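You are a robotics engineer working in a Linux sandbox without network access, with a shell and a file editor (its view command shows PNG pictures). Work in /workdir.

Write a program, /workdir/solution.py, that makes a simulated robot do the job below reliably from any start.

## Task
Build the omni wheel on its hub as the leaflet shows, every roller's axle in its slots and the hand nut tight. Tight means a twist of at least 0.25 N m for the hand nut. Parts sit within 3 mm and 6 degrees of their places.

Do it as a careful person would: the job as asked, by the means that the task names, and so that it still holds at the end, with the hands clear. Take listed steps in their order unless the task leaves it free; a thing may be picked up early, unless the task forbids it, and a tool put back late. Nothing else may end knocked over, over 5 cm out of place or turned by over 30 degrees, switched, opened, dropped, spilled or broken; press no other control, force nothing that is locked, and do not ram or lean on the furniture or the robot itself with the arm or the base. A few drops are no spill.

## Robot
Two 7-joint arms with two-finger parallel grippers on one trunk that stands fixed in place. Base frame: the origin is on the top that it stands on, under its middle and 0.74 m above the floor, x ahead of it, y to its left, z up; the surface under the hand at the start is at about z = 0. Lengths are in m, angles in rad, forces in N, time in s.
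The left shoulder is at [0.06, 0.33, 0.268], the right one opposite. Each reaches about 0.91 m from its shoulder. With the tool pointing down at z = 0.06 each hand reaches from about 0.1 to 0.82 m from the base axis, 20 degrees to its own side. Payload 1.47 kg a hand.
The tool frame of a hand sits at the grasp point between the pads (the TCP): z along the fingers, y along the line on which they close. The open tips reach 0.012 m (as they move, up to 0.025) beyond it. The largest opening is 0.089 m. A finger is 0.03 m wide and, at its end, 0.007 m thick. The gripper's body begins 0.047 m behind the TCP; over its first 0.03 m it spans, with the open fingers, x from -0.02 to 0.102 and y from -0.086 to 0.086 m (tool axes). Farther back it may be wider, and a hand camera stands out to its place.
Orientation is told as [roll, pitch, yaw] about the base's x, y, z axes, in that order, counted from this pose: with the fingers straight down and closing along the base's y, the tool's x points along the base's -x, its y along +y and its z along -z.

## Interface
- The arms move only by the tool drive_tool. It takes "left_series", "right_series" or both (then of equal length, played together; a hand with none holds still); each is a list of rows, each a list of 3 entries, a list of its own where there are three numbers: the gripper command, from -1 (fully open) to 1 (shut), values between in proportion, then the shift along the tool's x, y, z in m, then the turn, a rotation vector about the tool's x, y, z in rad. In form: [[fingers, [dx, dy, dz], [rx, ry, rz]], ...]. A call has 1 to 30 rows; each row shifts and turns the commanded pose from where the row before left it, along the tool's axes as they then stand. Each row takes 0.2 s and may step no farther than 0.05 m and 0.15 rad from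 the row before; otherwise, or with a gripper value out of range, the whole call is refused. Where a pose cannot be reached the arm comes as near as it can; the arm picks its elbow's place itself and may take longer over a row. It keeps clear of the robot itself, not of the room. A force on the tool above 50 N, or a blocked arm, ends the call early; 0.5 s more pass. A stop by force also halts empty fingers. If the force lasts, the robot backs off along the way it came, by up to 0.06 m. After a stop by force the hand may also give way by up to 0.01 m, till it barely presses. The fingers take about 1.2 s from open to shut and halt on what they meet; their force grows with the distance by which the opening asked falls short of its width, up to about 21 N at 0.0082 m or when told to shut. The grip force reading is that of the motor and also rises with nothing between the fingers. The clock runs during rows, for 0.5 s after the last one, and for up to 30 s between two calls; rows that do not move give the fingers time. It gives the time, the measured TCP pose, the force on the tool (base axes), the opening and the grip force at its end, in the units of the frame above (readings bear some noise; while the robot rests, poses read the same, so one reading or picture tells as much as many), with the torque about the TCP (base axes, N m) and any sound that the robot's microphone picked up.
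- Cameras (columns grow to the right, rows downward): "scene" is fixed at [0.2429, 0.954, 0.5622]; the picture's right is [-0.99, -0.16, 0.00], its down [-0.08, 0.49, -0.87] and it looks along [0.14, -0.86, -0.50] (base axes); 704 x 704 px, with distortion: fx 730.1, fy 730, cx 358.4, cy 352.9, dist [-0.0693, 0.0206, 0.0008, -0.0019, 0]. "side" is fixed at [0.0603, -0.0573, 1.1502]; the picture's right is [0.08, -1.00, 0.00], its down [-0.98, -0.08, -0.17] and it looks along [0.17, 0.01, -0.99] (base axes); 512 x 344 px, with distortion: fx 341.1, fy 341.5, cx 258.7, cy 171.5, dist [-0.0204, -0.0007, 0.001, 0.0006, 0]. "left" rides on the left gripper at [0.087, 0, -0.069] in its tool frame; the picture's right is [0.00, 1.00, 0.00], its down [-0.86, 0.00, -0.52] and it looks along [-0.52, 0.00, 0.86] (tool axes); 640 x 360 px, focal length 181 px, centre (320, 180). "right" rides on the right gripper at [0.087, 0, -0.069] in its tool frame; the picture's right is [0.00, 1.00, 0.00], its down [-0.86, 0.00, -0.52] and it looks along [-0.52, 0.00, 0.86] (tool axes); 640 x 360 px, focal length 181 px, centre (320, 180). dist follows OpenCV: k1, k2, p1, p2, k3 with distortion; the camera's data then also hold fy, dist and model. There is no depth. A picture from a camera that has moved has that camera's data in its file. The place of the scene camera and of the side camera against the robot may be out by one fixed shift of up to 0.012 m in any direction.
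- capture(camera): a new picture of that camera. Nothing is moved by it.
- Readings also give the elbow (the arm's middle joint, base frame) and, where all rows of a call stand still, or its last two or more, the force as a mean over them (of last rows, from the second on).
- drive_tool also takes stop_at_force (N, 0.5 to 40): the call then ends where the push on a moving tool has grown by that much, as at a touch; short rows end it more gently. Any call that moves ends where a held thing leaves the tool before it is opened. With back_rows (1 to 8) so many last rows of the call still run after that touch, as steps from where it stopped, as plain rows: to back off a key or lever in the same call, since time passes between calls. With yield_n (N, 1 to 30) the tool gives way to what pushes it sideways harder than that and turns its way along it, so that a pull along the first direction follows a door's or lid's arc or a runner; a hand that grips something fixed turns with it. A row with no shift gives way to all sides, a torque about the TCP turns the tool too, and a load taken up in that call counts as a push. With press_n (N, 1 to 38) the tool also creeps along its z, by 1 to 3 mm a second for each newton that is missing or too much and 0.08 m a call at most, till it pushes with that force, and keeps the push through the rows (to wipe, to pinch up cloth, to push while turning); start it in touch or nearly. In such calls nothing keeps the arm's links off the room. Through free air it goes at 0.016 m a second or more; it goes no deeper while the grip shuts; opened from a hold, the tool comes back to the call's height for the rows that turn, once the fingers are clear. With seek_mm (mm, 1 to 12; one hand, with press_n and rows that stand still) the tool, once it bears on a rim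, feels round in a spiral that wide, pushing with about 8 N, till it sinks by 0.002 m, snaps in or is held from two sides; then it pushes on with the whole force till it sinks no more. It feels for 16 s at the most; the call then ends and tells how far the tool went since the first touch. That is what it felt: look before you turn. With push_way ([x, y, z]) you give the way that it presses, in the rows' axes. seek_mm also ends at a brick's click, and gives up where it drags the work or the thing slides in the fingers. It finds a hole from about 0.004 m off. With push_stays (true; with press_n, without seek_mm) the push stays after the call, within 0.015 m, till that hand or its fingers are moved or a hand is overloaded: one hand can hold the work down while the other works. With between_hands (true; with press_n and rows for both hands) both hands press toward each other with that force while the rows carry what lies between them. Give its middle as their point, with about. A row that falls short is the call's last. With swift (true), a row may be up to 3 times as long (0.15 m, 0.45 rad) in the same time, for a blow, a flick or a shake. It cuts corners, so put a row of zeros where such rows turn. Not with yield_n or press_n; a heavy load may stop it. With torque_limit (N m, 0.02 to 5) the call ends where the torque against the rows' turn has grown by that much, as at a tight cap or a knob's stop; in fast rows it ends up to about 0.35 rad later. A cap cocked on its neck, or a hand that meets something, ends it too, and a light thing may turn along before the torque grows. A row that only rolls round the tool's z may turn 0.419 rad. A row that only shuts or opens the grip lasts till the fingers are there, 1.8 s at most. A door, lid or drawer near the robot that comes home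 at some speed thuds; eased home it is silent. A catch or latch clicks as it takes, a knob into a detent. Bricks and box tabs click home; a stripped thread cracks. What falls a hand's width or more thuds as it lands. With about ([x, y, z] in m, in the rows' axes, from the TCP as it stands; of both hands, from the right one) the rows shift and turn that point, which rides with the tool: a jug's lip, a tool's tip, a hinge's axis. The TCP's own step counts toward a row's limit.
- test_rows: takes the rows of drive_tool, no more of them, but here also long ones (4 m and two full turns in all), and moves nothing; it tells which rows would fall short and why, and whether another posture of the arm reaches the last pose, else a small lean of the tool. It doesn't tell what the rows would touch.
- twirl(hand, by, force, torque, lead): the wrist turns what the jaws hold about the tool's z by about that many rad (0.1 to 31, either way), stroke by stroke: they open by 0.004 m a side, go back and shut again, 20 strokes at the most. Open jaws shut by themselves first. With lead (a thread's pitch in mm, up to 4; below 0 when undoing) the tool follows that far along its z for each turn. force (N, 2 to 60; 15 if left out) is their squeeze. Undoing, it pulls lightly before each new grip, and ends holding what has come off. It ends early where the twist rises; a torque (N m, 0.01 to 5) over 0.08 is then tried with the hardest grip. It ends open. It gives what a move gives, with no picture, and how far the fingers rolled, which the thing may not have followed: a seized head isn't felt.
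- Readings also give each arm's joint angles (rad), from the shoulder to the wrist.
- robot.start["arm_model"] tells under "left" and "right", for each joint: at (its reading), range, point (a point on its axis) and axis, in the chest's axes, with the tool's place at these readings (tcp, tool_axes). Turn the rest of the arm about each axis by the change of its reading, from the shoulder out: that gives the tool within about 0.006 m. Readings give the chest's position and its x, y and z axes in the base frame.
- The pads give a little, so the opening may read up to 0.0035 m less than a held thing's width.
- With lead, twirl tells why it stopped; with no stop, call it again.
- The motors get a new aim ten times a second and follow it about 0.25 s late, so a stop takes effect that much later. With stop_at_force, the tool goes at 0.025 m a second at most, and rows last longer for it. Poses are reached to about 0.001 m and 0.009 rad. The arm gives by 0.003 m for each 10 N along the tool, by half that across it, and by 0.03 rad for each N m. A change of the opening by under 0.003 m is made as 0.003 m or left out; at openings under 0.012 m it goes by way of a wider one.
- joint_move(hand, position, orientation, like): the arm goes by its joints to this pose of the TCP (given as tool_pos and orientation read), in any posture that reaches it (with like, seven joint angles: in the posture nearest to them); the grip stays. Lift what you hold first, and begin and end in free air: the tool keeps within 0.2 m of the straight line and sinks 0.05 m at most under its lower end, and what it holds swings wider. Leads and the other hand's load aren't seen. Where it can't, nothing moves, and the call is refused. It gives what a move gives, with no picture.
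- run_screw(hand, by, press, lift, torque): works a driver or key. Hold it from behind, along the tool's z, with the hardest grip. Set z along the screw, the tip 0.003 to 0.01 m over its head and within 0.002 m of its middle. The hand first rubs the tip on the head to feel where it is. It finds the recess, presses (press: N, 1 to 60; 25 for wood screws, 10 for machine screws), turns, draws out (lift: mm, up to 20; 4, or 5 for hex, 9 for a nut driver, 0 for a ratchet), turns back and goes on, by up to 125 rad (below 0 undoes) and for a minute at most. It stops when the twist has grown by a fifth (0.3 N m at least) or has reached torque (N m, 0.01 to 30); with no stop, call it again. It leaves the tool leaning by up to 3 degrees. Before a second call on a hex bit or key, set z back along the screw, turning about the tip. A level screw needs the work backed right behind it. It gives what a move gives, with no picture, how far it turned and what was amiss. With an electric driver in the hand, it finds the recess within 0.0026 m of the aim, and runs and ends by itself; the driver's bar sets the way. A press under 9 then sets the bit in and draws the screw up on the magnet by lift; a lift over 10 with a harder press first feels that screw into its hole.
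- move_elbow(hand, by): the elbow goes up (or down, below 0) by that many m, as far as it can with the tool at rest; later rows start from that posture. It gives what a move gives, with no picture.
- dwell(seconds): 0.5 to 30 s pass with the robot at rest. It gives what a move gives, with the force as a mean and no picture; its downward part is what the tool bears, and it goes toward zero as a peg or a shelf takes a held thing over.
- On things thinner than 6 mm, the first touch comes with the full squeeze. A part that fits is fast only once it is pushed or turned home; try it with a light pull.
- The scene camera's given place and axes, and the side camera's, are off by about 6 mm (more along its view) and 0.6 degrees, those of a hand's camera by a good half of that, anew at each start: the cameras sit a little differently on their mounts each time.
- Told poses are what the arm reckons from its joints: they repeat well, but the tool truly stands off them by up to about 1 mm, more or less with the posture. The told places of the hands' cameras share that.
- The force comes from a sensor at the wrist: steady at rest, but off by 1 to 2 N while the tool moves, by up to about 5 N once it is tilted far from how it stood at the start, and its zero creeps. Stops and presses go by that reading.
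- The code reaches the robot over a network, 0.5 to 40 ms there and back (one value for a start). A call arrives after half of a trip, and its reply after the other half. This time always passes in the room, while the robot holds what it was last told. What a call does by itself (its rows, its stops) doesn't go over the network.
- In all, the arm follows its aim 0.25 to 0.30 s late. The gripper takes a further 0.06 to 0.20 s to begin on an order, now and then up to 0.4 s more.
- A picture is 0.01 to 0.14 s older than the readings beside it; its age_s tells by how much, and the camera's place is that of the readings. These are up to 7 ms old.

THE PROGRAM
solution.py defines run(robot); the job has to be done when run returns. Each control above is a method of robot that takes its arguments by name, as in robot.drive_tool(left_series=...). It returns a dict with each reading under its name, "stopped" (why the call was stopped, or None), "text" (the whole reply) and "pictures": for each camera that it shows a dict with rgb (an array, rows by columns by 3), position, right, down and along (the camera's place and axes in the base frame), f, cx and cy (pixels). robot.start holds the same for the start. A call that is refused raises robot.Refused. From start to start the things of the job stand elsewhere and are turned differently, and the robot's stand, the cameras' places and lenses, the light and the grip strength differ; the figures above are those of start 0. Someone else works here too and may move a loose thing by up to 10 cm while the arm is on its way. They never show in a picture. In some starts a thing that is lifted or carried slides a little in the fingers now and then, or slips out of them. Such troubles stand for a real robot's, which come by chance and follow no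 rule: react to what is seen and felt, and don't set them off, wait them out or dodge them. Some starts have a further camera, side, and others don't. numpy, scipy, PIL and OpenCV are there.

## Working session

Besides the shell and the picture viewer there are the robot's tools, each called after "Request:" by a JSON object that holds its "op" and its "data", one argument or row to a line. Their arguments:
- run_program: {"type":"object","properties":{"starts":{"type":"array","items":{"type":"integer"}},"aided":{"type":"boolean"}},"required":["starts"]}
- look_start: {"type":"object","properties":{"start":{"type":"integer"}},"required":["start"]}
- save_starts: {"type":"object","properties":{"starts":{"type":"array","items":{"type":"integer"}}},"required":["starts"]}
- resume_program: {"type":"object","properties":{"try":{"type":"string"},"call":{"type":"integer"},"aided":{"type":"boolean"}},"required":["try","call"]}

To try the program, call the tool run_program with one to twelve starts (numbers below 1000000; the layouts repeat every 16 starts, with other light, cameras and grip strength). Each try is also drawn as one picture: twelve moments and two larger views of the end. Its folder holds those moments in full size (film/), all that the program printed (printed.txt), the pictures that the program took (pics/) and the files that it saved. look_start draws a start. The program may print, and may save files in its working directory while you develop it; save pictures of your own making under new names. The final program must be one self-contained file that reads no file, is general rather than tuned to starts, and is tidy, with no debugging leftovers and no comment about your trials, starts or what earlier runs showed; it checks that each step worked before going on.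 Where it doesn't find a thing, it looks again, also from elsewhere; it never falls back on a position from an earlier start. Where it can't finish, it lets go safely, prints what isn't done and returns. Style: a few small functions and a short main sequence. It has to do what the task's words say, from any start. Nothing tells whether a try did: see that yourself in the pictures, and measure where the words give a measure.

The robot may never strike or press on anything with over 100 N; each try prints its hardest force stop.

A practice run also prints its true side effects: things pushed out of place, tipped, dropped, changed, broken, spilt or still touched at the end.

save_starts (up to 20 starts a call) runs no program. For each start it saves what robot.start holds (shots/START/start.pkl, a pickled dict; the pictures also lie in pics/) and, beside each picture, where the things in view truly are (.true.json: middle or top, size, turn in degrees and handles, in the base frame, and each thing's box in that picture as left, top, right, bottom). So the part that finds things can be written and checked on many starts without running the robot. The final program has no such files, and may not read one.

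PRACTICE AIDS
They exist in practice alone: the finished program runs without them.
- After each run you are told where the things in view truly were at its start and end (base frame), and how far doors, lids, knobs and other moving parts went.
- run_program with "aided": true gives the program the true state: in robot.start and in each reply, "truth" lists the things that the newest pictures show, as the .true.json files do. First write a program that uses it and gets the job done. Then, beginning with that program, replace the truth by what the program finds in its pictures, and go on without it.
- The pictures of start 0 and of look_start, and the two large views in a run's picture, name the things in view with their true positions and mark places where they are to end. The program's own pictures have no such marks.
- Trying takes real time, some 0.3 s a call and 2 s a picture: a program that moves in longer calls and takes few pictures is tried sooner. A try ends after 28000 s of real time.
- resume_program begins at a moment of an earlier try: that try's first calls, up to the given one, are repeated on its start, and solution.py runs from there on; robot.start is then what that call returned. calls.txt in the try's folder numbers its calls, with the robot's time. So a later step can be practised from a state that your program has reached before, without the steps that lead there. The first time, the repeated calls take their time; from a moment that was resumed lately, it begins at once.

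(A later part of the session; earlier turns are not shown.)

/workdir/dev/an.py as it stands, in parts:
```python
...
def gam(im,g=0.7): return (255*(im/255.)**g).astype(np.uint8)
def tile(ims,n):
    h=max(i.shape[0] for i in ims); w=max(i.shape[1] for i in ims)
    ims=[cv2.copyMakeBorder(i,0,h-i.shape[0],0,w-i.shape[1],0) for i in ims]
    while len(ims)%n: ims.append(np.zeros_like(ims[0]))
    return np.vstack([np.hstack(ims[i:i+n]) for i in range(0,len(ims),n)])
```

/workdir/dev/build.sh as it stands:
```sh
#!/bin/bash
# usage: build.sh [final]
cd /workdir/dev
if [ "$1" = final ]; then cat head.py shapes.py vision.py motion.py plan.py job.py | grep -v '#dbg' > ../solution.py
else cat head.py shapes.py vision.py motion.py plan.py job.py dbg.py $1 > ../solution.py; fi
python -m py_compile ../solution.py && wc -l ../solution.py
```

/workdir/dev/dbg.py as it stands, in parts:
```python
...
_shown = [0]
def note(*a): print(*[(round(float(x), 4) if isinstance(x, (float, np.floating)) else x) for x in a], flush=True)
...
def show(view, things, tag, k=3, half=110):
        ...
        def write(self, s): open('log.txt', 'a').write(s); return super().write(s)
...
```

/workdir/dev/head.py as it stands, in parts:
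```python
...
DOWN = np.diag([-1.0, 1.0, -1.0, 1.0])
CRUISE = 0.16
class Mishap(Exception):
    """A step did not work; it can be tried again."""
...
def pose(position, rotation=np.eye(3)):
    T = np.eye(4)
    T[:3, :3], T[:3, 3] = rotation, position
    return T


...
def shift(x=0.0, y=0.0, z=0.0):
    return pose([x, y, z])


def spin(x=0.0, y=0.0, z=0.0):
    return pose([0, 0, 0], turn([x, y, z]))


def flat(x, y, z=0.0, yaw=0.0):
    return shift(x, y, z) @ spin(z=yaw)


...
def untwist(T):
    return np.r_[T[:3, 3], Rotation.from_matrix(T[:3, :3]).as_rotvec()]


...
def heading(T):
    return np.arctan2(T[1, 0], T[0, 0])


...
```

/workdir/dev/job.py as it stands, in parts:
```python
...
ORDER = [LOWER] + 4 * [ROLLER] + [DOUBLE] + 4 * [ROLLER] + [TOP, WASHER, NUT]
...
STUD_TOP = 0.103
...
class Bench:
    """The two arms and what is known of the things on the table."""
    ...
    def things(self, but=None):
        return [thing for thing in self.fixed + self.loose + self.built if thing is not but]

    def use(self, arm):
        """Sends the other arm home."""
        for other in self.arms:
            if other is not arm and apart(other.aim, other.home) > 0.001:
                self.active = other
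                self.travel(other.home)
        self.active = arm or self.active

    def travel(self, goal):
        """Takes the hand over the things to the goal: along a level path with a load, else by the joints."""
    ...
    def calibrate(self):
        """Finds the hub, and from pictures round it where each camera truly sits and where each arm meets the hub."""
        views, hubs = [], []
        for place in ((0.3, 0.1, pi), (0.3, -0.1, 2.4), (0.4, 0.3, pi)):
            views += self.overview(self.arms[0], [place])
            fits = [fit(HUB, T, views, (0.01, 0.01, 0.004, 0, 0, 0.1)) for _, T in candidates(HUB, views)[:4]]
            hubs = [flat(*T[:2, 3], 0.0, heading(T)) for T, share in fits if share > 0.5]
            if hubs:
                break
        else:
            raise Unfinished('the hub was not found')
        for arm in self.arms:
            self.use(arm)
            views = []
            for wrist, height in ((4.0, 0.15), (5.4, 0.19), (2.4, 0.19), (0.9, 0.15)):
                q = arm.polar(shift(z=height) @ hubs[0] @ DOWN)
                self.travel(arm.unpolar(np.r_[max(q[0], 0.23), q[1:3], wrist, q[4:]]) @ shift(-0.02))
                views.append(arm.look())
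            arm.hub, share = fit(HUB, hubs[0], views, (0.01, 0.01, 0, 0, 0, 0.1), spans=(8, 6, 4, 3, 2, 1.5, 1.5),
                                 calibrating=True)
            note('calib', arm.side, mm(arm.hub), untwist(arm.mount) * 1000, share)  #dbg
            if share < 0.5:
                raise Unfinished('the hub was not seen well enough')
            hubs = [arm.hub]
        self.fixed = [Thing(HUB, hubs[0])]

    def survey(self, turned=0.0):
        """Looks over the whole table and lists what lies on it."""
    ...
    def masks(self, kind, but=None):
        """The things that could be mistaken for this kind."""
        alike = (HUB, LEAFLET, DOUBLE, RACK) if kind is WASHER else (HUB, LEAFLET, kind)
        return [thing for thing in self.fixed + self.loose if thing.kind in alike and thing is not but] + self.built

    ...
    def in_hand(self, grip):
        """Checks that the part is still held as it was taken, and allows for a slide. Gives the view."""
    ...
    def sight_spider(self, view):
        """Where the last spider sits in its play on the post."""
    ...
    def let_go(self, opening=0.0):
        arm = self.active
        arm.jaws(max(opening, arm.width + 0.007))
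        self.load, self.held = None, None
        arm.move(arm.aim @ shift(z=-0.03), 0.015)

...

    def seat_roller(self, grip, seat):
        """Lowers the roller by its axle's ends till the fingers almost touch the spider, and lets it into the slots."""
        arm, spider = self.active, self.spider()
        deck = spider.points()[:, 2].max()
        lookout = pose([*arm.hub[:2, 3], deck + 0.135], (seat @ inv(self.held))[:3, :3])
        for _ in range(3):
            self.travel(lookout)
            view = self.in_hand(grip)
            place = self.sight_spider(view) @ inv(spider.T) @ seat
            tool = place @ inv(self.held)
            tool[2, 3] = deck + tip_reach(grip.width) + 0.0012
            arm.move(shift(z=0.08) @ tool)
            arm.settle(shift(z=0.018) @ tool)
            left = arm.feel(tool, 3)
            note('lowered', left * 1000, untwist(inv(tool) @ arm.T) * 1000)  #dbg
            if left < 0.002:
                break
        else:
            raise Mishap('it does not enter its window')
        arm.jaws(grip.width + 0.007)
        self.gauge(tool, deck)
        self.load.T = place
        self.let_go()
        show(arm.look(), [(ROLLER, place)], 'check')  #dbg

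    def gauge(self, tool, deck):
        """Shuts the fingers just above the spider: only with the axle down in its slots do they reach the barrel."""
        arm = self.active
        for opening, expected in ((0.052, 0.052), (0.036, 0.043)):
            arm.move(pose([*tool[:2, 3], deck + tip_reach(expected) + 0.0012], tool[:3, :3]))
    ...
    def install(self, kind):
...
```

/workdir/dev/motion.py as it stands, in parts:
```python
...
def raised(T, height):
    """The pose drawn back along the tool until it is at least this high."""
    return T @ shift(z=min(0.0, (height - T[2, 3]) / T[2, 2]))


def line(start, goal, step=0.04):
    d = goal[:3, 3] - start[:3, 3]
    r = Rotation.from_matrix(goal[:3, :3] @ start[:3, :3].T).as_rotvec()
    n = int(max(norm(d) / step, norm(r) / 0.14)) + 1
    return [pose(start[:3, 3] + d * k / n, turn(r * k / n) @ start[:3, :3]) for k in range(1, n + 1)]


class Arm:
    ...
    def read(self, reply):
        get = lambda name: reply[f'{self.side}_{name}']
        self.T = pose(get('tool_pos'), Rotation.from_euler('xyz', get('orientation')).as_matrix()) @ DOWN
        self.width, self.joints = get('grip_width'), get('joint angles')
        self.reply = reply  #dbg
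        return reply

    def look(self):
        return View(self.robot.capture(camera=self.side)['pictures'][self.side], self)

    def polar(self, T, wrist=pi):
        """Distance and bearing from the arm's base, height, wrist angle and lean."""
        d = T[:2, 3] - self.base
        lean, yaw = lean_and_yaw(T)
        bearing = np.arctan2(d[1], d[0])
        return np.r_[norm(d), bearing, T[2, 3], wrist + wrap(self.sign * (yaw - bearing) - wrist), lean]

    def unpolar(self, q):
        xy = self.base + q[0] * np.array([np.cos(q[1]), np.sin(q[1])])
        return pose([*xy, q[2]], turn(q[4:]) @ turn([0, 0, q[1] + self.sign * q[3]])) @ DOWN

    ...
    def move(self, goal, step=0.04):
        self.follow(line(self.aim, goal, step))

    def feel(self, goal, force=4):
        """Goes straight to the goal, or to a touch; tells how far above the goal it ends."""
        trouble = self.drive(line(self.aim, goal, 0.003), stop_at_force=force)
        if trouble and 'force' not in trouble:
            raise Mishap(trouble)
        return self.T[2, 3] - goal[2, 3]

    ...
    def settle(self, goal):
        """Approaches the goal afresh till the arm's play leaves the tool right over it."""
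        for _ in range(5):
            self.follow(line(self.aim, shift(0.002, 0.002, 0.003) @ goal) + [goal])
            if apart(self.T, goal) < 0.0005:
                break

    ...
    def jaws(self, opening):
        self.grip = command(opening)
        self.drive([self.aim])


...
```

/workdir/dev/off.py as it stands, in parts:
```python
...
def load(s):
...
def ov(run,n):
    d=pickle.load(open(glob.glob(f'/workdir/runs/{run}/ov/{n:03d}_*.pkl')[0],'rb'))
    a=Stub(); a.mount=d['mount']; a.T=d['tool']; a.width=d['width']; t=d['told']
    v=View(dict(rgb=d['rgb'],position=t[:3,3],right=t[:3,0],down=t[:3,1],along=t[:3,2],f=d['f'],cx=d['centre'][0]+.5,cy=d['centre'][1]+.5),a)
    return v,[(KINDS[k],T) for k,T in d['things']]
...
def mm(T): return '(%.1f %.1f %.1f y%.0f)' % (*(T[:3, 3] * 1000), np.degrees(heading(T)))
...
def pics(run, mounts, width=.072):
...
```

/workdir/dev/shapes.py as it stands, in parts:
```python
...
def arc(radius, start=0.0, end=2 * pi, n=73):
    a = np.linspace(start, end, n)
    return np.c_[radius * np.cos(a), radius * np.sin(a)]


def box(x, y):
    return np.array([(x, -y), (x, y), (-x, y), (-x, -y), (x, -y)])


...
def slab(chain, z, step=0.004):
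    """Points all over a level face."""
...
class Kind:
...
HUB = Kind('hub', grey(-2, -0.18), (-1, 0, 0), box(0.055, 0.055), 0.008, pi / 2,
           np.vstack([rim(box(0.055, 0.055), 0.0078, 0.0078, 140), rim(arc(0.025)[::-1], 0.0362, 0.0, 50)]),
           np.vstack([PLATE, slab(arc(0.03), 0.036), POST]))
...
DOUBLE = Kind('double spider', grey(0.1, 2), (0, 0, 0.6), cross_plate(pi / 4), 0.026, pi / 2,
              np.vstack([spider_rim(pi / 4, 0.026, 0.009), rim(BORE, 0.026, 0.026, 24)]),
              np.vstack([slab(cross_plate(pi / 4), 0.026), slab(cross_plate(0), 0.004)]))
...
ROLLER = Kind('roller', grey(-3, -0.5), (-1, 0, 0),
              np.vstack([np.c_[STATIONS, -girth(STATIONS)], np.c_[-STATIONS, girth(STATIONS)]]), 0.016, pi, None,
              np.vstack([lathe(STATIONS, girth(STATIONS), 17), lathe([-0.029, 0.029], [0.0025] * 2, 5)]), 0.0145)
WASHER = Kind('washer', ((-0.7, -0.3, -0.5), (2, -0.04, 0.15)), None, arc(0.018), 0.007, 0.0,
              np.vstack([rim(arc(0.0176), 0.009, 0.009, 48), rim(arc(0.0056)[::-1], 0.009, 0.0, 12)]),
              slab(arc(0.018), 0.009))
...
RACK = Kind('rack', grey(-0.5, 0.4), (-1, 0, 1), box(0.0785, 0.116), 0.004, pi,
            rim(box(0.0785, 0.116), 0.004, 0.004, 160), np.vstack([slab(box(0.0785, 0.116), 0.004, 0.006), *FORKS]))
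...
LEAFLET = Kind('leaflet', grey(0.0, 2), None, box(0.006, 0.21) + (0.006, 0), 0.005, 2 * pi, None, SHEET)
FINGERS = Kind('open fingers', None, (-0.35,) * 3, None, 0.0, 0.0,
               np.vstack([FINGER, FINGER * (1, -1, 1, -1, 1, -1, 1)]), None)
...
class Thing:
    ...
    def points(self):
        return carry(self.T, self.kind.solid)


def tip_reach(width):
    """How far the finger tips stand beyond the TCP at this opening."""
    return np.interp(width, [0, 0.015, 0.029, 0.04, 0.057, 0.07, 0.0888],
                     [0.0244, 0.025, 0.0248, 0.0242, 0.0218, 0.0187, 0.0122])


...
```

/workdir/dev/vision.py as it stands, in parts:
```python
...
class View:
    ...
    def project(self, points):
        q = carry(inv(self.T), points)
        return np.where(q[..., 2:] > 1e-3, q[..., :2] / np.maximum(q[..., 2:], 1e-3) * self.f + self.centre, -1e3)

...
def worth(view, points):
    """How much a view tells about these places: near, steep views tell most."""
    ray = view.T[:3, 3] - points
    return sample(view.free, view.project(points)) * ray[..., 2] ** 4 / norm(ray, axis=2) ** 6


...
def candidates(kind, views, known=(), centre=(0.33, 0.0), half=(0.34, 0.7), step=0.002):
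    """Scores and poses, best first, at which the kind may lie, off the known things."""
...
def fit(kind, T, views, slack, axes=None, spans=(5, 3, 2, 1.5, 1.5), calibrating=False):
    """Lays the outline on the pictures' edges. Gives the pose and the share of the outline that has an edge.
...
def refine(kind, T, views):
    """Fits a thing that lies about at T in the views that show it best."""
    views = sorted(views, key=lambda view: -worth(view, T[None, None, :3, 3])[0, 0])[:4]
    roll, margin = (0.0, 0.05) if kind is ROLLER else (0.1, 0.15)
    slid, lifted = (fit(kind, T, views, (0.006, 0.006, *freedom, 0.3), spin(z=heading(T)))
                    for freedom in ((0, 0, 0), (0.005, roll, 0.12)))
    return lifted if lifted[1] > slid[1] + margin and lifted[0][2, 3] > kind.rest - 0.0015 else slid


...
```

View /workdir/v/a.png

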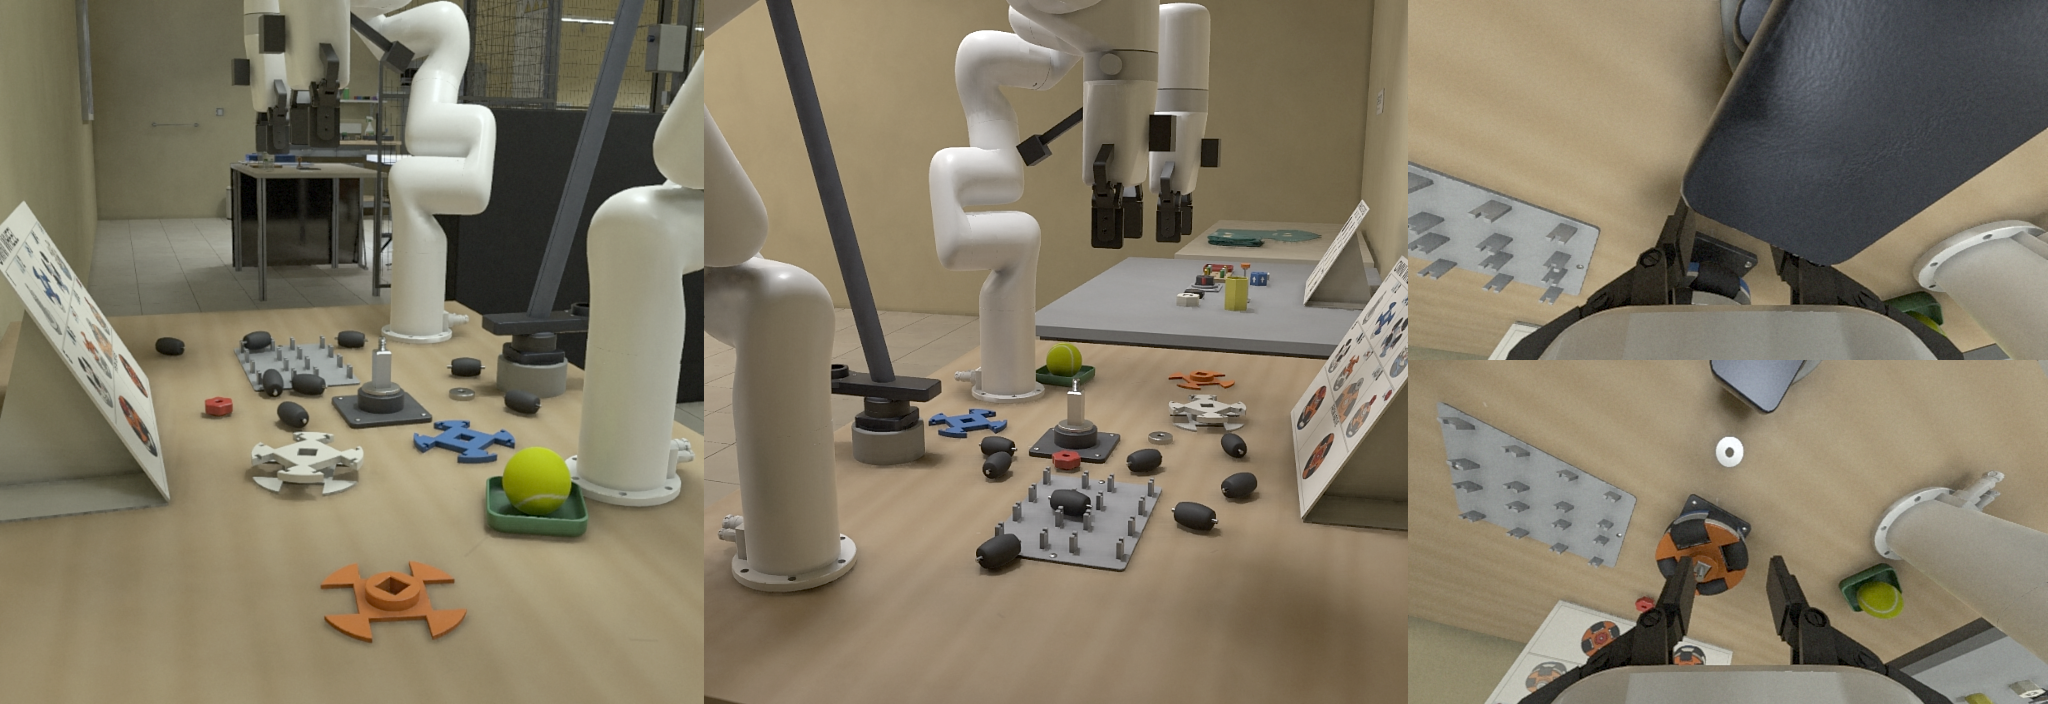

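```bash
cd /workdir; cat > /tmp/t.py <<'E'
exec(open('/workdir/dev/off.py').read())
import json
def cam(s):
    f=glob.glob(f'/workdir/shots/{s}/pics/*scene.json')[0]; d=json.load(open(f)); return d, cv2.imread(f[:-4]+'png')
def proj(d,P):
    R=np.array([d[k] for k in ('right','down','along')]); q=(np.array(P,float)-d['position'])@R.T
    K=np.array([[d['f'],0,d['cx']],[0,d.get('fy',d['f']),d['cy']],[0,0,1]])
    return cv2.projectPoints(q,np.zeros(3),np.zeros(3),K,np.array(d.get('dist',[0]*5),float))[0][:,0]
def ray(d,uv):
    K=np.array([[d['f'],0,d['cx']],[0,d.get('fy',d['f']),d['cy']],[0,0,1]])
    n=cv2.undistortPoints(np.array([[uv]],float),K,np.array(d.get('dist',[0]*5),float))[0,0]
    R=np.array([d[k] for k in ('right','down','along')]); return np.array(d['position']), np.r_[n,1]@R
for s,pts in ((4,dict(plate_front_top=(483,316),pole_foot=(540,312),pole_top=(633,0),foot_front=(497,372),foot_back=(567,372))),(6,dict(plate_front_top=(236,380),pole_foot=(178,378),pole_top=(75,0),foot_front=(221,440),foot_back=(149,440)))):
    d,im=cam(s)
    for k,uv in pts.items():
        o,r=ray(d,uv)
        print(s,k,[ (o+r*(y-o[1])/r[1]).round(3) for y in (-.02,0,.02)])
V=pics('024_start4',dict(left=[0]*6,right=[0]*6))
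v,_=ov('024_start4',58)
ims=[]
for z in (.1,.115):
    g=np.mgrid[0.15:-0.05:-0.0005,0.1:-0.1:-0.0005]; P=np.dstack([g[0],g[1],np.full_like(g[0],z)])
    for vv in [v,ov('024_start4',59)[0]]+[V[k] for k in sorted(V)[1:2]]:
        im=cv2.remap(gam(vv.raw[...,::-1].copy()),vv.project(P).astype(np.float32),None,1)
        for a in range(0,400,100): cv2.line(im,(a,0),(a,400),(0,255,0),1); cv2.line(im,(0,a),(400,a),(0,255,0),1)
        ims.append(im)
cv2.imwrite('/workdir/v/a.png',tile(ims,3))
E
python /tmp/t.py
```

```text
4 plate_front_top [array([ 0.08, -0.02,  0.09]), array([0.09, 0.  , 0.1 ]), array([0.1 , 0.02, 0.1 ])]
4 pole_foot [array([-0.01, -0.02,  0.1 ]), array([-0. ,  0. ,  0.1]), array([0.01, 0.02, 0.1 ])]
4 pole_top [array([-0.13, -0.02,  0.53]), array([-0.12,  0.  ,  0.53]), array([-0.11,  0.02,  0.52])]
4 foot_front [array([ 0.05, -0.02,  0.01]), array([0.06, 0.  , 0.01]), array([0.07, 0.02, 0.02])]
4 foot_back [array([-0.07, -0.02, -0.  ]), array([-0.05,  0.  ,  0.01]), array([-0.04,  0.02,  0.01])]
6 plate_front_top [array([ 0.09, -0.02,  0.11]), array([0.08, 0.  , 0.1 ]), array([0.07, 0.02, 0.1 ])]
6 pole_foot [array([-0.  , -0.02,  0.11]), array([-0.01,  0.  ,  0.1 ]), array([-0.02,  0.02,  0.09])]
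6 pole_top [array([-0.12, -0.02,  0.6 ]), array([-0.14,  0.  ,  0.6 ]), array([-0.15,  0.02,  0.61])]
6 foot_front [array([ 0.06, -0.02,  0.02]), array([0.05, 0.  , 0.01]), array([0.04, 0.02, 0.01])]
6 foot_back [array([-0.05, -0.02,  0.01]), array([-0.06,  0.  ,  0.  ]), array([-0.08,  0.02, -0.01])]
```

View /workdir/v/a.png

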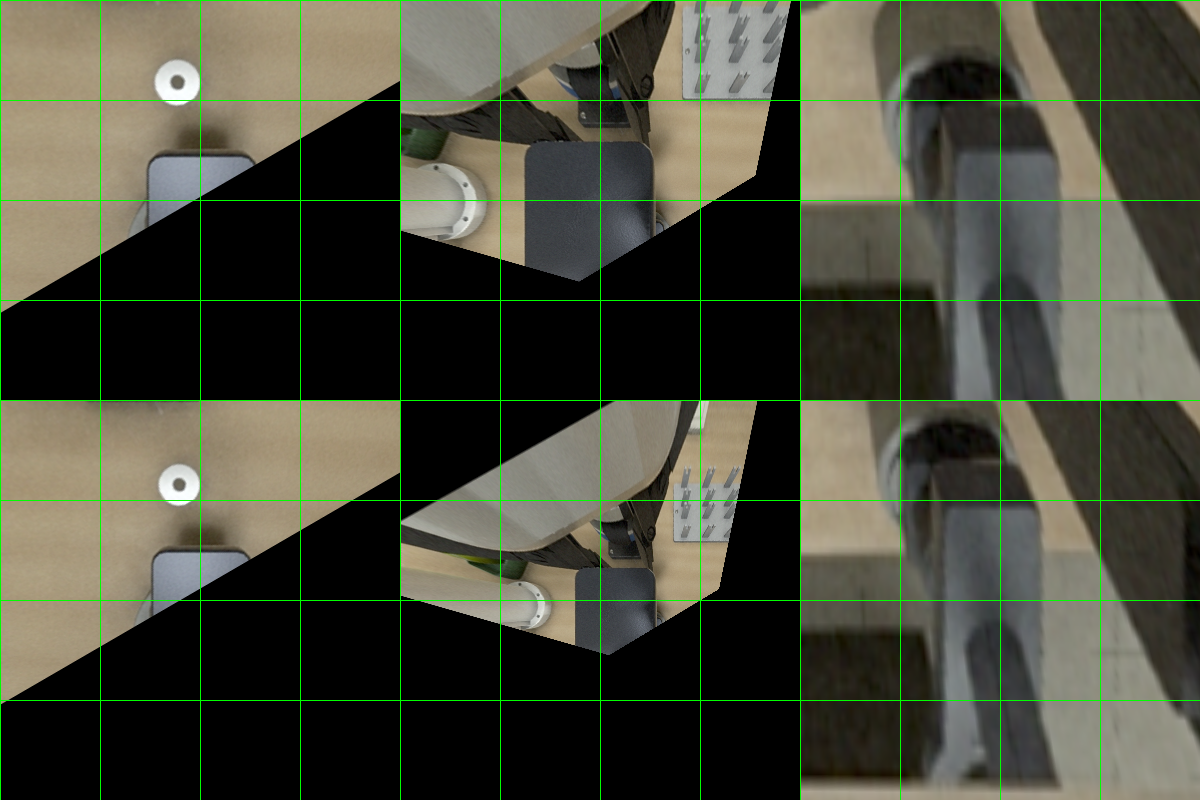

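```bash
cd /workdir; for r in 023_start0 023_start3 023_start5 024_start8 024_start11; do echo == $r; grep -v '^test\|^find' runs/$r/log.txt | grep -B4 -A2 '^stopped.*left the tool' | grep 'PLAN\|^stopped' | sed 's/  */ /g; s/stopped stopped//; s/the held thing.*one//' | awk '/PLAN/{print substr($0,1,62); next}{print}' ; done; echo; dev/lg 024_start10 | grep -B16 -A14 'does not enter' | cut -c1-170; echo;  sed 's/  */ /g' runs/024_start14/log.txt | grep -B12 -A1 '^roller: left' | cut -c1-260
```

```text
== 023_start0
PLAN roller left 2.4 (156.5 -87.6 14.5 y43) [ 0. 0. -0.02 0. 0
 in row 8 (left hand):  (198.7 -68.2 166.1 y-84) [0.0, 0.0, 0.1] 0.016
PLAN roller right 2.4 (560.1 -301.9 14.5 y11) [ 0. 0. -0.02 0.
PLAN top spider left 2.4 (447.1 424.4 -0.0 y110) [ 0. 0. -0.03
 in row 6 (left hand):  (461.0 342.4 159.5 y-89) [0.0, 0.4, -0.7] 0.0252
PLAN top spider left 2.9 (456.3 403.9 -0.0 y103) [ 0. 0. -0.03
== 023_start3
PLAN washer left 2.5 (521.0 238.2 -0.0 y33) [ 0. 0. -0.03 0. 0
 in row 6 (left hand):  (445.3 235.6 159.1 y-148) [-0.3, -0.1, -1.6] 0.0
PLAN washer left 3.0 (518.2 240.3 -0.0 y35) [ 0. 0. -0.03 0. 0
== 023_start5
PLAN hand nut right 2.4 (504.5 -64.9 0.0 y38) [ 0. 0. -0.03 0.
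 in row 15 (right hand):  (417.8 -0.1 160.0 y5) [0.4, 0.6, 0.5] 0.0
PLAN hand nut left 2.4 (434.4 -9.2 -0.0 y49) [ 0. 0. -0.03 0. 
== 024_start8
PLAN lower spider left 2.4 (408.9 146.5 0.0 y80) [ 0. 0. -0.02
 in row 6 (left hand):  (368.8 125.8 159.8 y-119) [0.3, -0.2, 0.0] 0.0245
PLAN lower spider right 2.4 (413.3 181.2 -0.0 y151) [ 0. 0. -0
PLAN roller right 2.4 (185.7 -41.8 14.5 y171) [ 0. 0. -0.02 0.
 in row 4 (right hand):  (187.1 -38.3 160.0 y79) [-0.5, -0.2, -0.1] 0.0095
PLAN roller left 2.4 (451.8 -220.1 15.5 y-180) [ 0. 0. -0.02 0
== 024_start11
PLAN lower spider left 2.4 (169.4 48.2 -0.0 y64) [ 0. 0. -0.02
 in row 12 (left hand):  (295.4 -48.9 132.2 y-180) [-0.4, 0.0, -0.1] 0.0403

lowered -0.4615 [-0.43 0.53 0.46 -1.03 -0.46 -0.64]
check 0.052 1.6941 [0.2, -0.2, 0.1] 379.5
check 0.044 1.6647 [0.2, 0.1, 0.3] 381.4
PLAN roller right 2.4 (217.8 -127.1 17.1 y168) [0. 0. -0.02 0. 0. -1.57] 0.058 0.072 seat (327.8 83.8 68.2 y135) [0.26 0.91 0.03 2.69 -0.01 -0.03 0. ]
again (217.9 -126.8 17.1 y168) [-0.1 -0.26 -0. 0.04 0. -1.18] 1.0
again (218.4 -126.0 17.1 y168) [-0.3 -0.94 -0.01 -0.23 -0.01 7.27] 0.9874
grasp 0.058 0.058 (217.4 -125.8 33.3 y78) [-0.51 0.1 0.61]
in hand [-0.19 0. 1.89] [43.37 1.02 15.6 ] 0.98 0.058
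spider [-0.1 0.43 0. 0. -0. -7.6 ] 0.8498
lowered 5.1385 [0.15 -0.25 -5.14 -1.94 1.58 -1.98]
in hand [-0.49 0. 1.2 ] [41.1 -0.32 12.82] 0.96 0.058
spider [-0.09 1.12 0. 0. 0. 14.08] 0.8349
lowered 5.4385 [0.14 -0.5 -5.44 -1.93 1.58 1.7 ]
in hand [-0.82 0. 1.55] [39.61 1.97 10.7 ] 0.98 0.058
spider [-0.23 0.69 0. 0. -0. 37.24] 0.83
lowered 5.5385 [-0.38 -0.18 -5.54 3.07 1.58 0.85]
roller: it does not enter its window
PLAN roller left 2.4 (158.4 -19.6 14.5 y59) [0. 0. -0.02 0. 0. -1.57] 0.058 0.072 seat (261.4 17.0 68.2 y-45) [0.36 -1.3 0.03 3.89 0. -0. 0. ] [0.37 -
again (159.3 -19.0 14.5 y59) [0.94 -0.53 0. 0. 0. -1.31] 1.0
again (159.4 -19.3 16.0 y59) [-0.16 -0.2 1.47 -0. 5.16 1.19] 0.827
grasp 0.058 0.058 (159.4 -19.5 31.6 y-31) [-0.05 -0.3 0.07]
in hand [0.85 0. 0.77] [20.93 2.52 17.49] 0.84 0.058
spider [0.45 -0.23 -0. 0. 0. 46. ] 0.8339
lowered 0.2385 [0.13 -0.04 -0.24 -1.16 0.01 1.39]
check 0.052 1.3941 [0.0, -0.6, 0.3] 497.1
check 0.044 1.3647 [0.0, -0.6, 0.5] 499.1
PLAN roller right 3.6 (144.0 -191.9 16.3 y118) [0. 0. -0.02 0. 0. -1.57] 0.058 0.072 seat (327.8 83.8 68.2 y135) [0.17 1.01 0.03 3.65 -0.13 0.27 0. ] 
again (143.9 -192.9 16.3 y119) [-0.81 0.56 -0.16 0.11 2.93 9.47] 1.0
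again (143.6 -193.4 14.7 y119) [-0.3 0.06 -1.64 0.07 16.75 0.95] 0.9748
grasp 0.058 0.058 (147.3 -191.1 29.0 y29) [-0.25 -0.03 -0.58]
in hand [1.67 0. -0.79] [10.73 -0.66 -3.64] 0.96 0.058

test left (122.3 -228.9 30.1 y174) [ 0.56 -1.46 0.03 1.36 0. -0. 0. ] left hand would fall short: row 7, 8 (row 7: the arm would meet the other arm; short by 0.078 m and 0.175 rad; no clear posture reaches the last pose from here; it does with the tool turned 
test left (131.5 -229.8 28.8 y-6) [ 0.56 -1.44 0.03 4.49 0.01 0.15 -0. ] left hand would fall short: row 8 (row 8: the arm would meet the other arm; short by 0.148 m and 0.017 rad; no clear posture reaches the last pose from here; it does with the tool turned 
test right (119.9 -228.6 29.9 y-6) [ 0.12 1.04 0.03 4.28 -0.01 -0.15 0. ] right hand would fall short: row 5, 6 (row 5: the arm would meet the robot's body; short by 0.049 m and 0.087 rad; no clear posture reaches the last pose from here)
test right (131.5 -229.8 28.8 y174) [ 0.12 0.95 0.03 1.05 0.01 0.15 -0. ] right hand would fall short: row 6 (row 6: the arm would meet the robot's body; short by 0.07 m and 0.0 rad; no clear posture reaches the last pose from here)
test left (117.7 -228.4 29.4 y-6) [ 0.56 -1.47 0.03 4.51 -0.03 -0.3 0. ] left hand would fall short: row 7, 8 (row 7: the arm would meet the other arm; short by 0.086 m and 0.035 rad; no clear posture reaches the last pose from here; it does with the tool turn
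test left (129.0 -229.5 28.5 y-6) [ 0.56 -1.45 0.03 4.49 0.04 0.45 -0. ] every row is in reach
test left (206.6 -237.2 190.0 y-6) [ 0.59 -1.32 0.19 4.36 0.04 0.45 -0. ] every row is in reach
test left (261.9 133.5 93.8 y-45) [ 0.28 -0.77 0.09 3.13 -0. 0. 0. ] every row is in reach
PLAN roller left 7.7 (122.3 -228.9 14.5 y84) [ 0. 0. -0.02 0. 0. -1.57] 0.058 0.072 seat (261.9 133.5 68.2 y45) [ 0.56 -1.45 0.03 4.49 0.04 0.45 -0. ] [ 0.28 -0.77 0.08 3.13 -0. 0. 0. ] 391.0
again (122.1 -229.0 14.5 y85) [-0.2 0.13 -0.06 0. 4.95 10.25] 0.9944
again (122.1 -228.9 14.5 y85) [ 0.11 -0.02 0.01 -0. -1.53 -3.17] 0.7562
stopped left hand out of reach, approached as far as the arm can (135.1 -230.2 42.0 y-5) [0.5, 0.1, -0.2] 0.072
roller: left hand out of reach, approached as far as the arm can
find top spider [(0.75, '(455.2 442.7 0.0 y54)'), (0.07, '(463.4 474.9 0.0 y11)')]
```

```bash
cd /workdir; python - <<'E'
import glob,cv2,numpy as np
exec(open('/workdir/dev/an.py').read())
fs=sorted(glob.glob('runs/024_start11/pics/*_left.png')+glob.glob('runs/024_start11/pics/*_right.png'))
print([f.split('/')[-1] for f in fs[18:32]])
ims=[gam(cv2.imread(f)) for f in fs[20:24]]
cv2.imwrite('v/a.png',tile(ims,2))
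E
ls runs/024_start11/film
```

```text
['098_left.png', '109_left.png', '111_left.png', '127_left.png', '131_left.png', '136_left.png', '140_left.png', '149_right.png', '154_right.png', '158_right.png', '163_right.png', '169_right.png', '173_right.png', '178_right.png']
00_0s.png
01_28s.png
02_52s.png
03_76s.png
04_101s.png
05_128s.png
06_171s.png
07_214s.png
08_265s.png
09_330s.png
10_412s.png
11_493s.png
```

View /workdir/v/a.png

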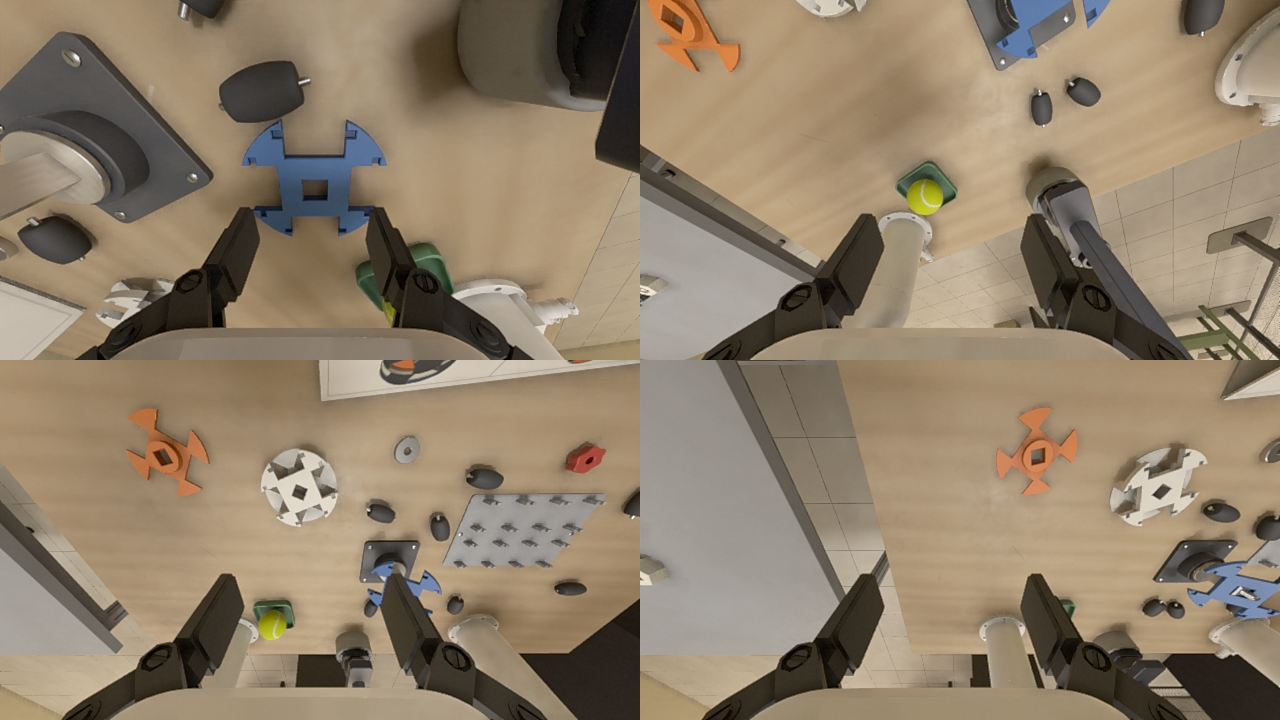

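```bash
cd /workdir; grep -B16 'does not enter' runs/024_start10/log.txt | grep '^stopped' | cut -c120-; head -3 runs/024_start10/log.txt; cat > /tmp/t.py <<'E'
exec(open('/workdir/dev/off.py').read())
import sys
for run in sorted(glob.glob('/workdir/runs/02[34]_*')):
    run=run.split('/')[-1]; out={}
    log=[l for l in open(f'/workdir/runs/{run}/log.txt') if l.startswith(('PLAN','in hand'))]
    sides=[]; 
    for l in log:
        if l.startswith('PLAN'): side='left' if ' left ' in l else 'right'
        else: sides.append(side)
    for f,side in zip(sorted(glob.glob(f'/workdir/runs/{run}/ov/*_held.pkl')),sides):
        n=int(f.split('/')[-1][:3]); v,th=ov(run,n); k,T=th[0]
        if k is not ROLLER: continue
        T2,sh=fit(k,T,[v],(.001,.003,.002,.05,.03,.05),v.tool,(4,2,1.5))
        out.setdefault(side,[]).append('%.1f/%d'%((inv(v.tool)@T2)[1,3]*1000,1000*(inv(v.tool)@T2)[2,0]*np.sign((inv(v.tool)@T2)[1,0])))
    print(run,{k:' '.join(x) for k,x in out.items()})
E
python /tmp/t.py; ls runs/024_start10/ov | grep 'held.jpg\|spider.jpg' | tr '\n' ' '
```

```text
(327.6 83.7 99.1 y45) [0.2, -0.2, -0.4] 0.058
(326.0 84.6 99.4 y46) [0.2, -0.1, -0.2] 0.058
(325.5 84.6 99.5 y47) [-0.1, -0.3, -0.1] 0.058
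calib left (294.5 50.8 0.0 y-0) [-2.24  2.57 -5.21 -6.59  3.46  1.55] 0.8013
calib right (294.6 50.4 0.0 y0) [-0.29 -0.67 -9.42  0.24 -2.91  2.01] 0.8362
find leaflet [(0.78, '(600.0 54.0 0.0 y1)')]
023_start0 {'left': '-0.3/1 -0.2/-13 0.1/0', 'right': '-0.1/14 -0.3/-2 0.2/5 -0.6/12 -0.0/3'}
023_start1 {'left': '-0.6/0 -0.6/-20 -0.4/1 0.2/-6', 'right': '0.2/5 0.1/4 0.5/-3 -0.2/-2'}
023_start2 {'left': '0.3/7 0.8/5 0.0/7 -0.3/-27 0.4/3', 'right': '-0.1/-3 0.8/0 -0.8/-2'}
023_start3 {'left': '0.8/-2 -0.3/3 -0.2/1 -0.3/0 -0.1/39 0.9/1 0.5/-18', 'right': '-0.4/9'}
023_start4 {}
023_start5 {'right': '-0.2/-11 0.1/0 0.2/-27 0.3/-7 0.0/6 -0.1/3 -0.2/10', 'left': '0.3/-2'}
023_start6 {}
023_start7 {'right': '-0.2/4 0.4/9 0.0/-2 -0.1/15 0.5/-11 -0.3/2 0.3/0', 'left': '0.1/6'}
024_start10 {'right': '-0.2/-4 0.5/-4 0.8/11 0.2/-1 0.9/-9 -0.1/-5 0.1/47 0.1/48 0.0/48 0.1/13', 'left': '0.5/6'}
024_start11 {}
024_start12 {'left': '-0.1/6 0.2/12 -0.3/8 -0.8/6 -0.4/8 0.4/16 -0.7/4', 'right': '-0.1/15'}
024_start13 {'right': '-0.4/15 0.3/-9 0.2/3 0.1/-1 0.3/-4 -0.4/-24', 'left': '0.3/47 -0.8/18'}
024_start14 {'left': '0.2/-5 0.4/9 0.3/11 -0.2/11 0.1/20 -0.2/3 -0.3/10', 'right': '-0.2/19'}
024_start15 {'left': '-0.6/-24 0.3/6 0.2/8 -0.3/5 -0.1/-5 0.4/-1 -0.4/0', 'right': '0.2/9'}
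024_start4 {'left': '0.5/-7 0.5/-7 -0.2/-15 -0.4/5', 'right': '-0.0/7 -0.8/7 0.2/12 -0.5/9'}
024_start6 {'left': '-0.3/-22 0.1/9 0.3/8 -0.6/3 -0.4/-9 0.4/4 -0.1/15', 'right': '0.6/18'}
024_start8 {'left': '-0.3/8 -0.2/-3 0.2/22 0.3/3 0.0/-2', 'right': '-0.1/-5 -0.4/32 0.2/10'}
024_start9 {'left': '0.7/-6 -0.0/-7', 'right': '-0.0/5 0.4/-4 -0.3/15 0.3/12 -0.1/-8 -0.2/6'}
003_held.jpg 006_held.jpg 007_spider.jpg 011_held.jpg 012_spider.jpg 016_held.jpg 017_spider.jpg 021_held.jpg 022_spider.jpg 026_held.jpg 029_held.jpg 030_spider.jpg 034_held.jpg 035_spider.jpg 039_held.jpg 040_spider.jpg 041_held.jpg 042_spider.jpg 043_held.jpg 044_spider.jpg 047_held.jpg 048_spider.jpg 052_held.jpg 053_spider.jpg 057_held.jpg 060_held.jpg 063_held.jpg 
```

```bash
cd /workdir
cat > /tmp/t.py <<'E'
exec(open('/workdir/dev/off.py').read())
import re
def mounts(run): return {l.split()[1]:[float(x) for x in re.search(r'\[(.*)\]',l)[1].split()] for l in open(f'/workdir/runs/{run}/log.txt') if l.startswith('calib')}
V=pics('024_start4',mounts('024_start4'),.0888)
ks=[k for k in sorted(V) if abs(V[k].tool[2,3]-.24)<.004]
print(len(ks))
ks=ks[1:]
for i in range(0,len(ks)-7,8):
    vs=[V[k] for k in ks[i:i+8]]
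    c=candidates(ROLLER,vs,centre=(.357,-.272),half=(.06,.06))
    if not c: print('none'); continue
    s,T=c[0]; t=time.time()
    a,sa=refine(ROLLER,T,vs)
    vs=sorted(vs, key=lambda view: -worth(view, T[None, None, :3, 3])[0, 0])[:4]
    out=[]
    for yaw in (0,pi/2):
        b=T@spin(z=yaw)
        for _ in range(3):
            b,sb=fit(ROLLER,b,vs,(.006,.006,.005,0,.12,.3),spin(z=heading(b))); out.append(round(float(sb),2))
    o2=[]
    for yaw in (0,pi/2,pi,-pi/2):
        b,sb=fit(ROLLER,T@flat(0,0,.006,yaw)@spin(y=.3),vs,(.006,.006,.005,0,.12,.3),spin(z=heading(T)+yaw)); o2.append(round(float(sb),2))
    print(round(float(s),2),mm(T),mm(a),round(sa,2),out,o2,round(time.time()-t,2))
E
python /tmp/t.py
```

```text
81
0.51 (347.0 -274.0 14.5 y68) (349.7 -271.0 14.5 y47) 0.31 [0.32, 0.45, 0.69, 0.34, 0.36, 0.38] [0.44, 0.45, 0.28, 0.39] 0.13
0.5 (347.0 -274.0 14.5 y68) (351.3 -271.2 17.3 y50) 0.34 [0.34, 0.63, 0.68, 0.31, 0.34, 0.37] [0.44, 0.47, 0.23, 0.35] 0.16
0.51 (347.0 -274.0 14.5 y68) (351.3 -271.2 17.9 y46) 0.39 [0.39, 0.71, 0.72, 0.34, 0.34, 0.37] [0.45, 0.44, 0.25, 0.37] 0.15
0.49 (347.0 -276.0 14.5 y68) (351.5 -269.8 18.1 y46) 0.44 [0.44, 0.51, 0.73, 0.36, 0.35, 0.37] [0.47, 0.55, 0.28, 0.37] 0.14
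0.6 (349.0 -270.0 14.5 y45) (357.0 -273.8 23.1 y25) 0.78 [0.78, 0.78, 0.79, 0.29, 0.35, 0.38] [0.77, 0.3, 0.77, 0.37] 0.16
0.5 (347.0 -274.0 14.5 y68) (350.6 -271.2 17.1 y52) 0.36 [0.36, 0.47, 0.71, 0.33, 0.34, 0.37] [0.42, 0.46, 0.27, 0.37] 0.12
0.48 (347.0 -274.0 14.5 y68) (351.8 -269.8 17.9 y47) 0.45 [0.45, 0.51, 0.74, 0.33, 0.37, 0.38] [0.48, 0.57, 0.31, 0.35] 0.16
0.6 (349.0 -270.0 14.5 y45) (353.7 -272.1 18.5 y39) 0.47 [0.47, 0.8, 0.8, 0.34, 0.35, 0.48] [0.79, 0.27, 0.8, 0.36] 0.12
none
0.36 (319.0 -274.0 14.5 y172) (319.7 -275.5 14.5 y169) 0.22 [0.27, 0.28, 0.29, 0.18, 0.18, 0.19] [0.26, 0.19, 0.27, 0.15] 0.15
```

```bash
cd /workdir; cp -r dev dev_bak4; python - <<'E'
def sub(p,a,b):
    s=open(p).read(); assert a in s,(p,a); open(p,'w').write(s.replace(a,b))
sub('dev/vision.py',"""    slid, lifted = (fit(kind, T, views, (0.006, 0.006, *freedom, 0.3), spin(z=heading(T)))
                    for freedom in ((0, 0, 0), (0.005, roll, 0.12)))
""","""    slid, lifted = fit(kind, T, views, (0.006, 0.006, 0, 0, 0, 0.3), spin(z=heading(T))), (T, 0.0)
    for _ in range(4):
        lifted = fit(kind, lifted[0], views, (0.006, 0.006, 0.005, roll, 0.12, 0.3), spin(z=heading(lifted[0])))
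        if max(slid[1], lifted[1]) > 0.65:
            break
""")
sub('dev/shapes.py',"""FINGERS = Kind(""","""TRUNK = Kind('trunk', None, None, None, 0.0, 0.0, None,
             np.vstack([slab(arc(0.056), 0.055), slab(box(0.078, 0.03), 0.108), slab(arc(0.022), 0.4)]))
FINGERS = Kind(""")
sub('dev/job.py',"self.fixed = [Thing(HUB, hubs[0])]","self.fixed = [Thing(HUB, hubs[0]), Thing(TRUNK, np.eye(4))]")
sub('dev/job.py',"alike = (HUB, LEAFLET, DOUBLE, RACK) if kind is WASHER else (HUB, LEAFLET, kind)","alike = (HUB, TRUNK, LEAFLET, *((DOUBLE, RACK) if kind is WASHER else (kind,)))")
sub('dev/job.py','''    def seat_roller(self, grip, seat):
        """Lowers the roller by its axle's ends till the fingers almost touch the spider, and lets it into the slots."""
        arm, spider = self.active, self.spider()
        deck = spider.points()[:, 2].max()
        lookout = pose([*arm.hub[:2, 3], deck + 0.135], (seat @ inv(self.held))[:3, :3])
        for _ in range(3):
            self.travel(lookout)
            view = self.in_hand(grip)
            place = self.sight_spider(view) @ inv(spider.T) @ seat
            tool = place @ inv(self.held)
            tool[2, 3] = deck + tip_reach(grip.width) + 0.0012
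            arm.move(shift(z=0.08) @ tool)
            arm.settle(shift(z=0.018) @ tool)
            left = arm.feel(tool, 3)
            note('lowered', left * 1000, untwist(inv(tool) @ arm.T) * 1000)  #dbg
            if left < 0.002:
                break
        else:
            raise Mishap('it does not enter its window')
        arm.jaws(grip.width + 0.007)
        self.gauge(tool, deck)
        self.load.T = place
        self.let_go()
        show(arm.look(), [(ROLLER, place)], 'check')  #dbg

    def gauge(self, tool, deck):
        """Shuts the fingers just above the spider: only with the axle down in its slots do they reach the barrel."""
        arm = self.active
''','''    def lower_in_window(self, grip, seat, deck):
        """Lowers the roller into its window till the fingers almost touch the spider; gives the window's place."""
        arm = self.active
        for nudge in (0.0, 0.0013, -0.0013):
            self.travel(pose([*arm.hub[:2, 3], deck + 0.135], (seat @ inv(self.held))[:3, :3]))
            place = self.sight_spider(self.in_hand(grip)) @ inv(self.spider().T) @ seat
            tool = place @ shift(nudge) @ inv(self.held)
            tool[2, 3] = deck + tip_reach(grip.width) + 0.0012
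            arm.move(shift(z=0.08) @ tool)
            for _ in range(2):
                arm.settle(shift(z=0.018) @ tool)
                left = arm.feel(tool, 3)
                note('lowered', left * 1000, untwist(inv(tool) @ arm.T) * 1000)  #dbg
                if left < 0.002:
                    return place
        raise Mishap('it does not enter its window')

    def seat_roller(self, grip, seat):
        """Lets the roller, held by its axle's ends, down into the slots."""
        arm, deck = self.active, self.spider().points()[:, 2].max()
        place = self.lower_in_window(grip, seat, deck)
        arm.jaws(grip.width + 0.007)
        self.gauge(deck)
        self.load.T = place
        self.let_go()
        show(arm.look(), [(ROLLER, place)], 'check')  #dbg

    def gauge(self, deck):
        """Shuts the fingers just above the spider: only with the axle down in its slots do they reach the barrel."""
        arm, tool = self.active, self.active.aim
''')
E
cat > dev/x2.py <<'E'
# sabotage: drop parts over the hub, record where they end
def _run(robot):
    rng = np.random.default_rng(int(robot.start['pictures']['left']['rgb'].sum()))
    stage = int(rng.choice([0, 1, 2, 3, 4, 5, 5, 6, 7, 8, 9, 10, 10, 11, 11, 12]))
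    print('stage', stage)
    bench = Bench(robot); bench.use(None); bench.calibrate(); bench.survey()
    class Stop(Exception): pass
    def drop(grip, seat):
        arm, thing = bench.active, bench.load
        if thing.kind is ROLLER:
            deck = bench.spider().points()[:, 2].max()
            goal = pose([*arm.hub[:2, 3], deck + 0.135], (seat @ inv(bench.held))[:3, :3])
            if rng.random() < .25: goal = shift(z=rng.uniform(.04, .08)) @ seat @ inv(bench.held)
        else:
            goal = shift(z=STUD_TOP + 0.006 - seat[2, 3]) @ seat @ inv(bench.held)
            if rng.random() < .6: goal = raised(goal, CRUISE)
        off = rng.uniform(0, .05) * (rng.random() < .6) if goal[2, 3] > .15 else 0
        d = arm.T[:2, 3] - arm.hub[:2, 3]; goal = shift(*(off * d / norm(d))) @ goal
        bench.travel(goal); arm.jaws(0.0888); robot.dwell(seconds=2)
        bench.load = bench.held = None
        S = []
        for wrist in (4.0, 5.4, 2.4, 0.9):
            q = arm.polar(shift(z=0.2) @ arm.hub @ DOWN)
            bench.travel(arm.unpolar(np.r_[max(q[0], 0.23), q[1:3], wrist, q[4:]]) @ shift(-0.02))
            r = robot.capture(camera=arm.side); S.append((arm.T, r['pictures'][arm.side], r.get('truth')))
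        _shown[0] += 1
        pickle.dump(dict(S=S, mount=arm.mount, hub=arm.hub, kind=thing.kind.name, built=[(t.kind.name, t.T) for t in bench.built], loose=[(t.kind.name, t.T) for t in bench.loose if t is not thing]), open(f'drop{_shown[0]:03d}.pkl', 'wb'))
        tr = {(t['name'], tuple(np.round(t['centre'], 3))) for _, _, u in S for t in u or [] if thing.kind.name in t['name']}
        tr = [np.subtract(c, [*arm.hub[:2, 3], 0]) for n, c in tr if all(norm(np.subtract(c[:2], t.T[:2, 3])) > .006 or abs(c[2] - t.T[2, 3]) > .004 for t in bench.things(thing) if t.kind is thing.kind)]
        print('DROP', thing.kind.name, len(bench.built), 'off', round(off * 1000), 'z', round(goal[2, 3] * 1000), '->', [(round(norm(c[:2]) * 1000), round(c[2] * 1000)) for c in tr])
        n[0] += 1
        if n[0] > 3 or not tr or norm(tr[0][:2]) < .075: raise Stop
        raise Mishap('dropped')
    n = [0]
    try:
        for i, kind in enumerate(ORDER):
            if i == stage: bench.seat_roller = bench.slide_on = bench.screw_on = drop
            bench.install(kind)
    except (Stop, Unfinished): pass
E
dev/build.sh x2.py
```

```text
1115 ../solution.py
```

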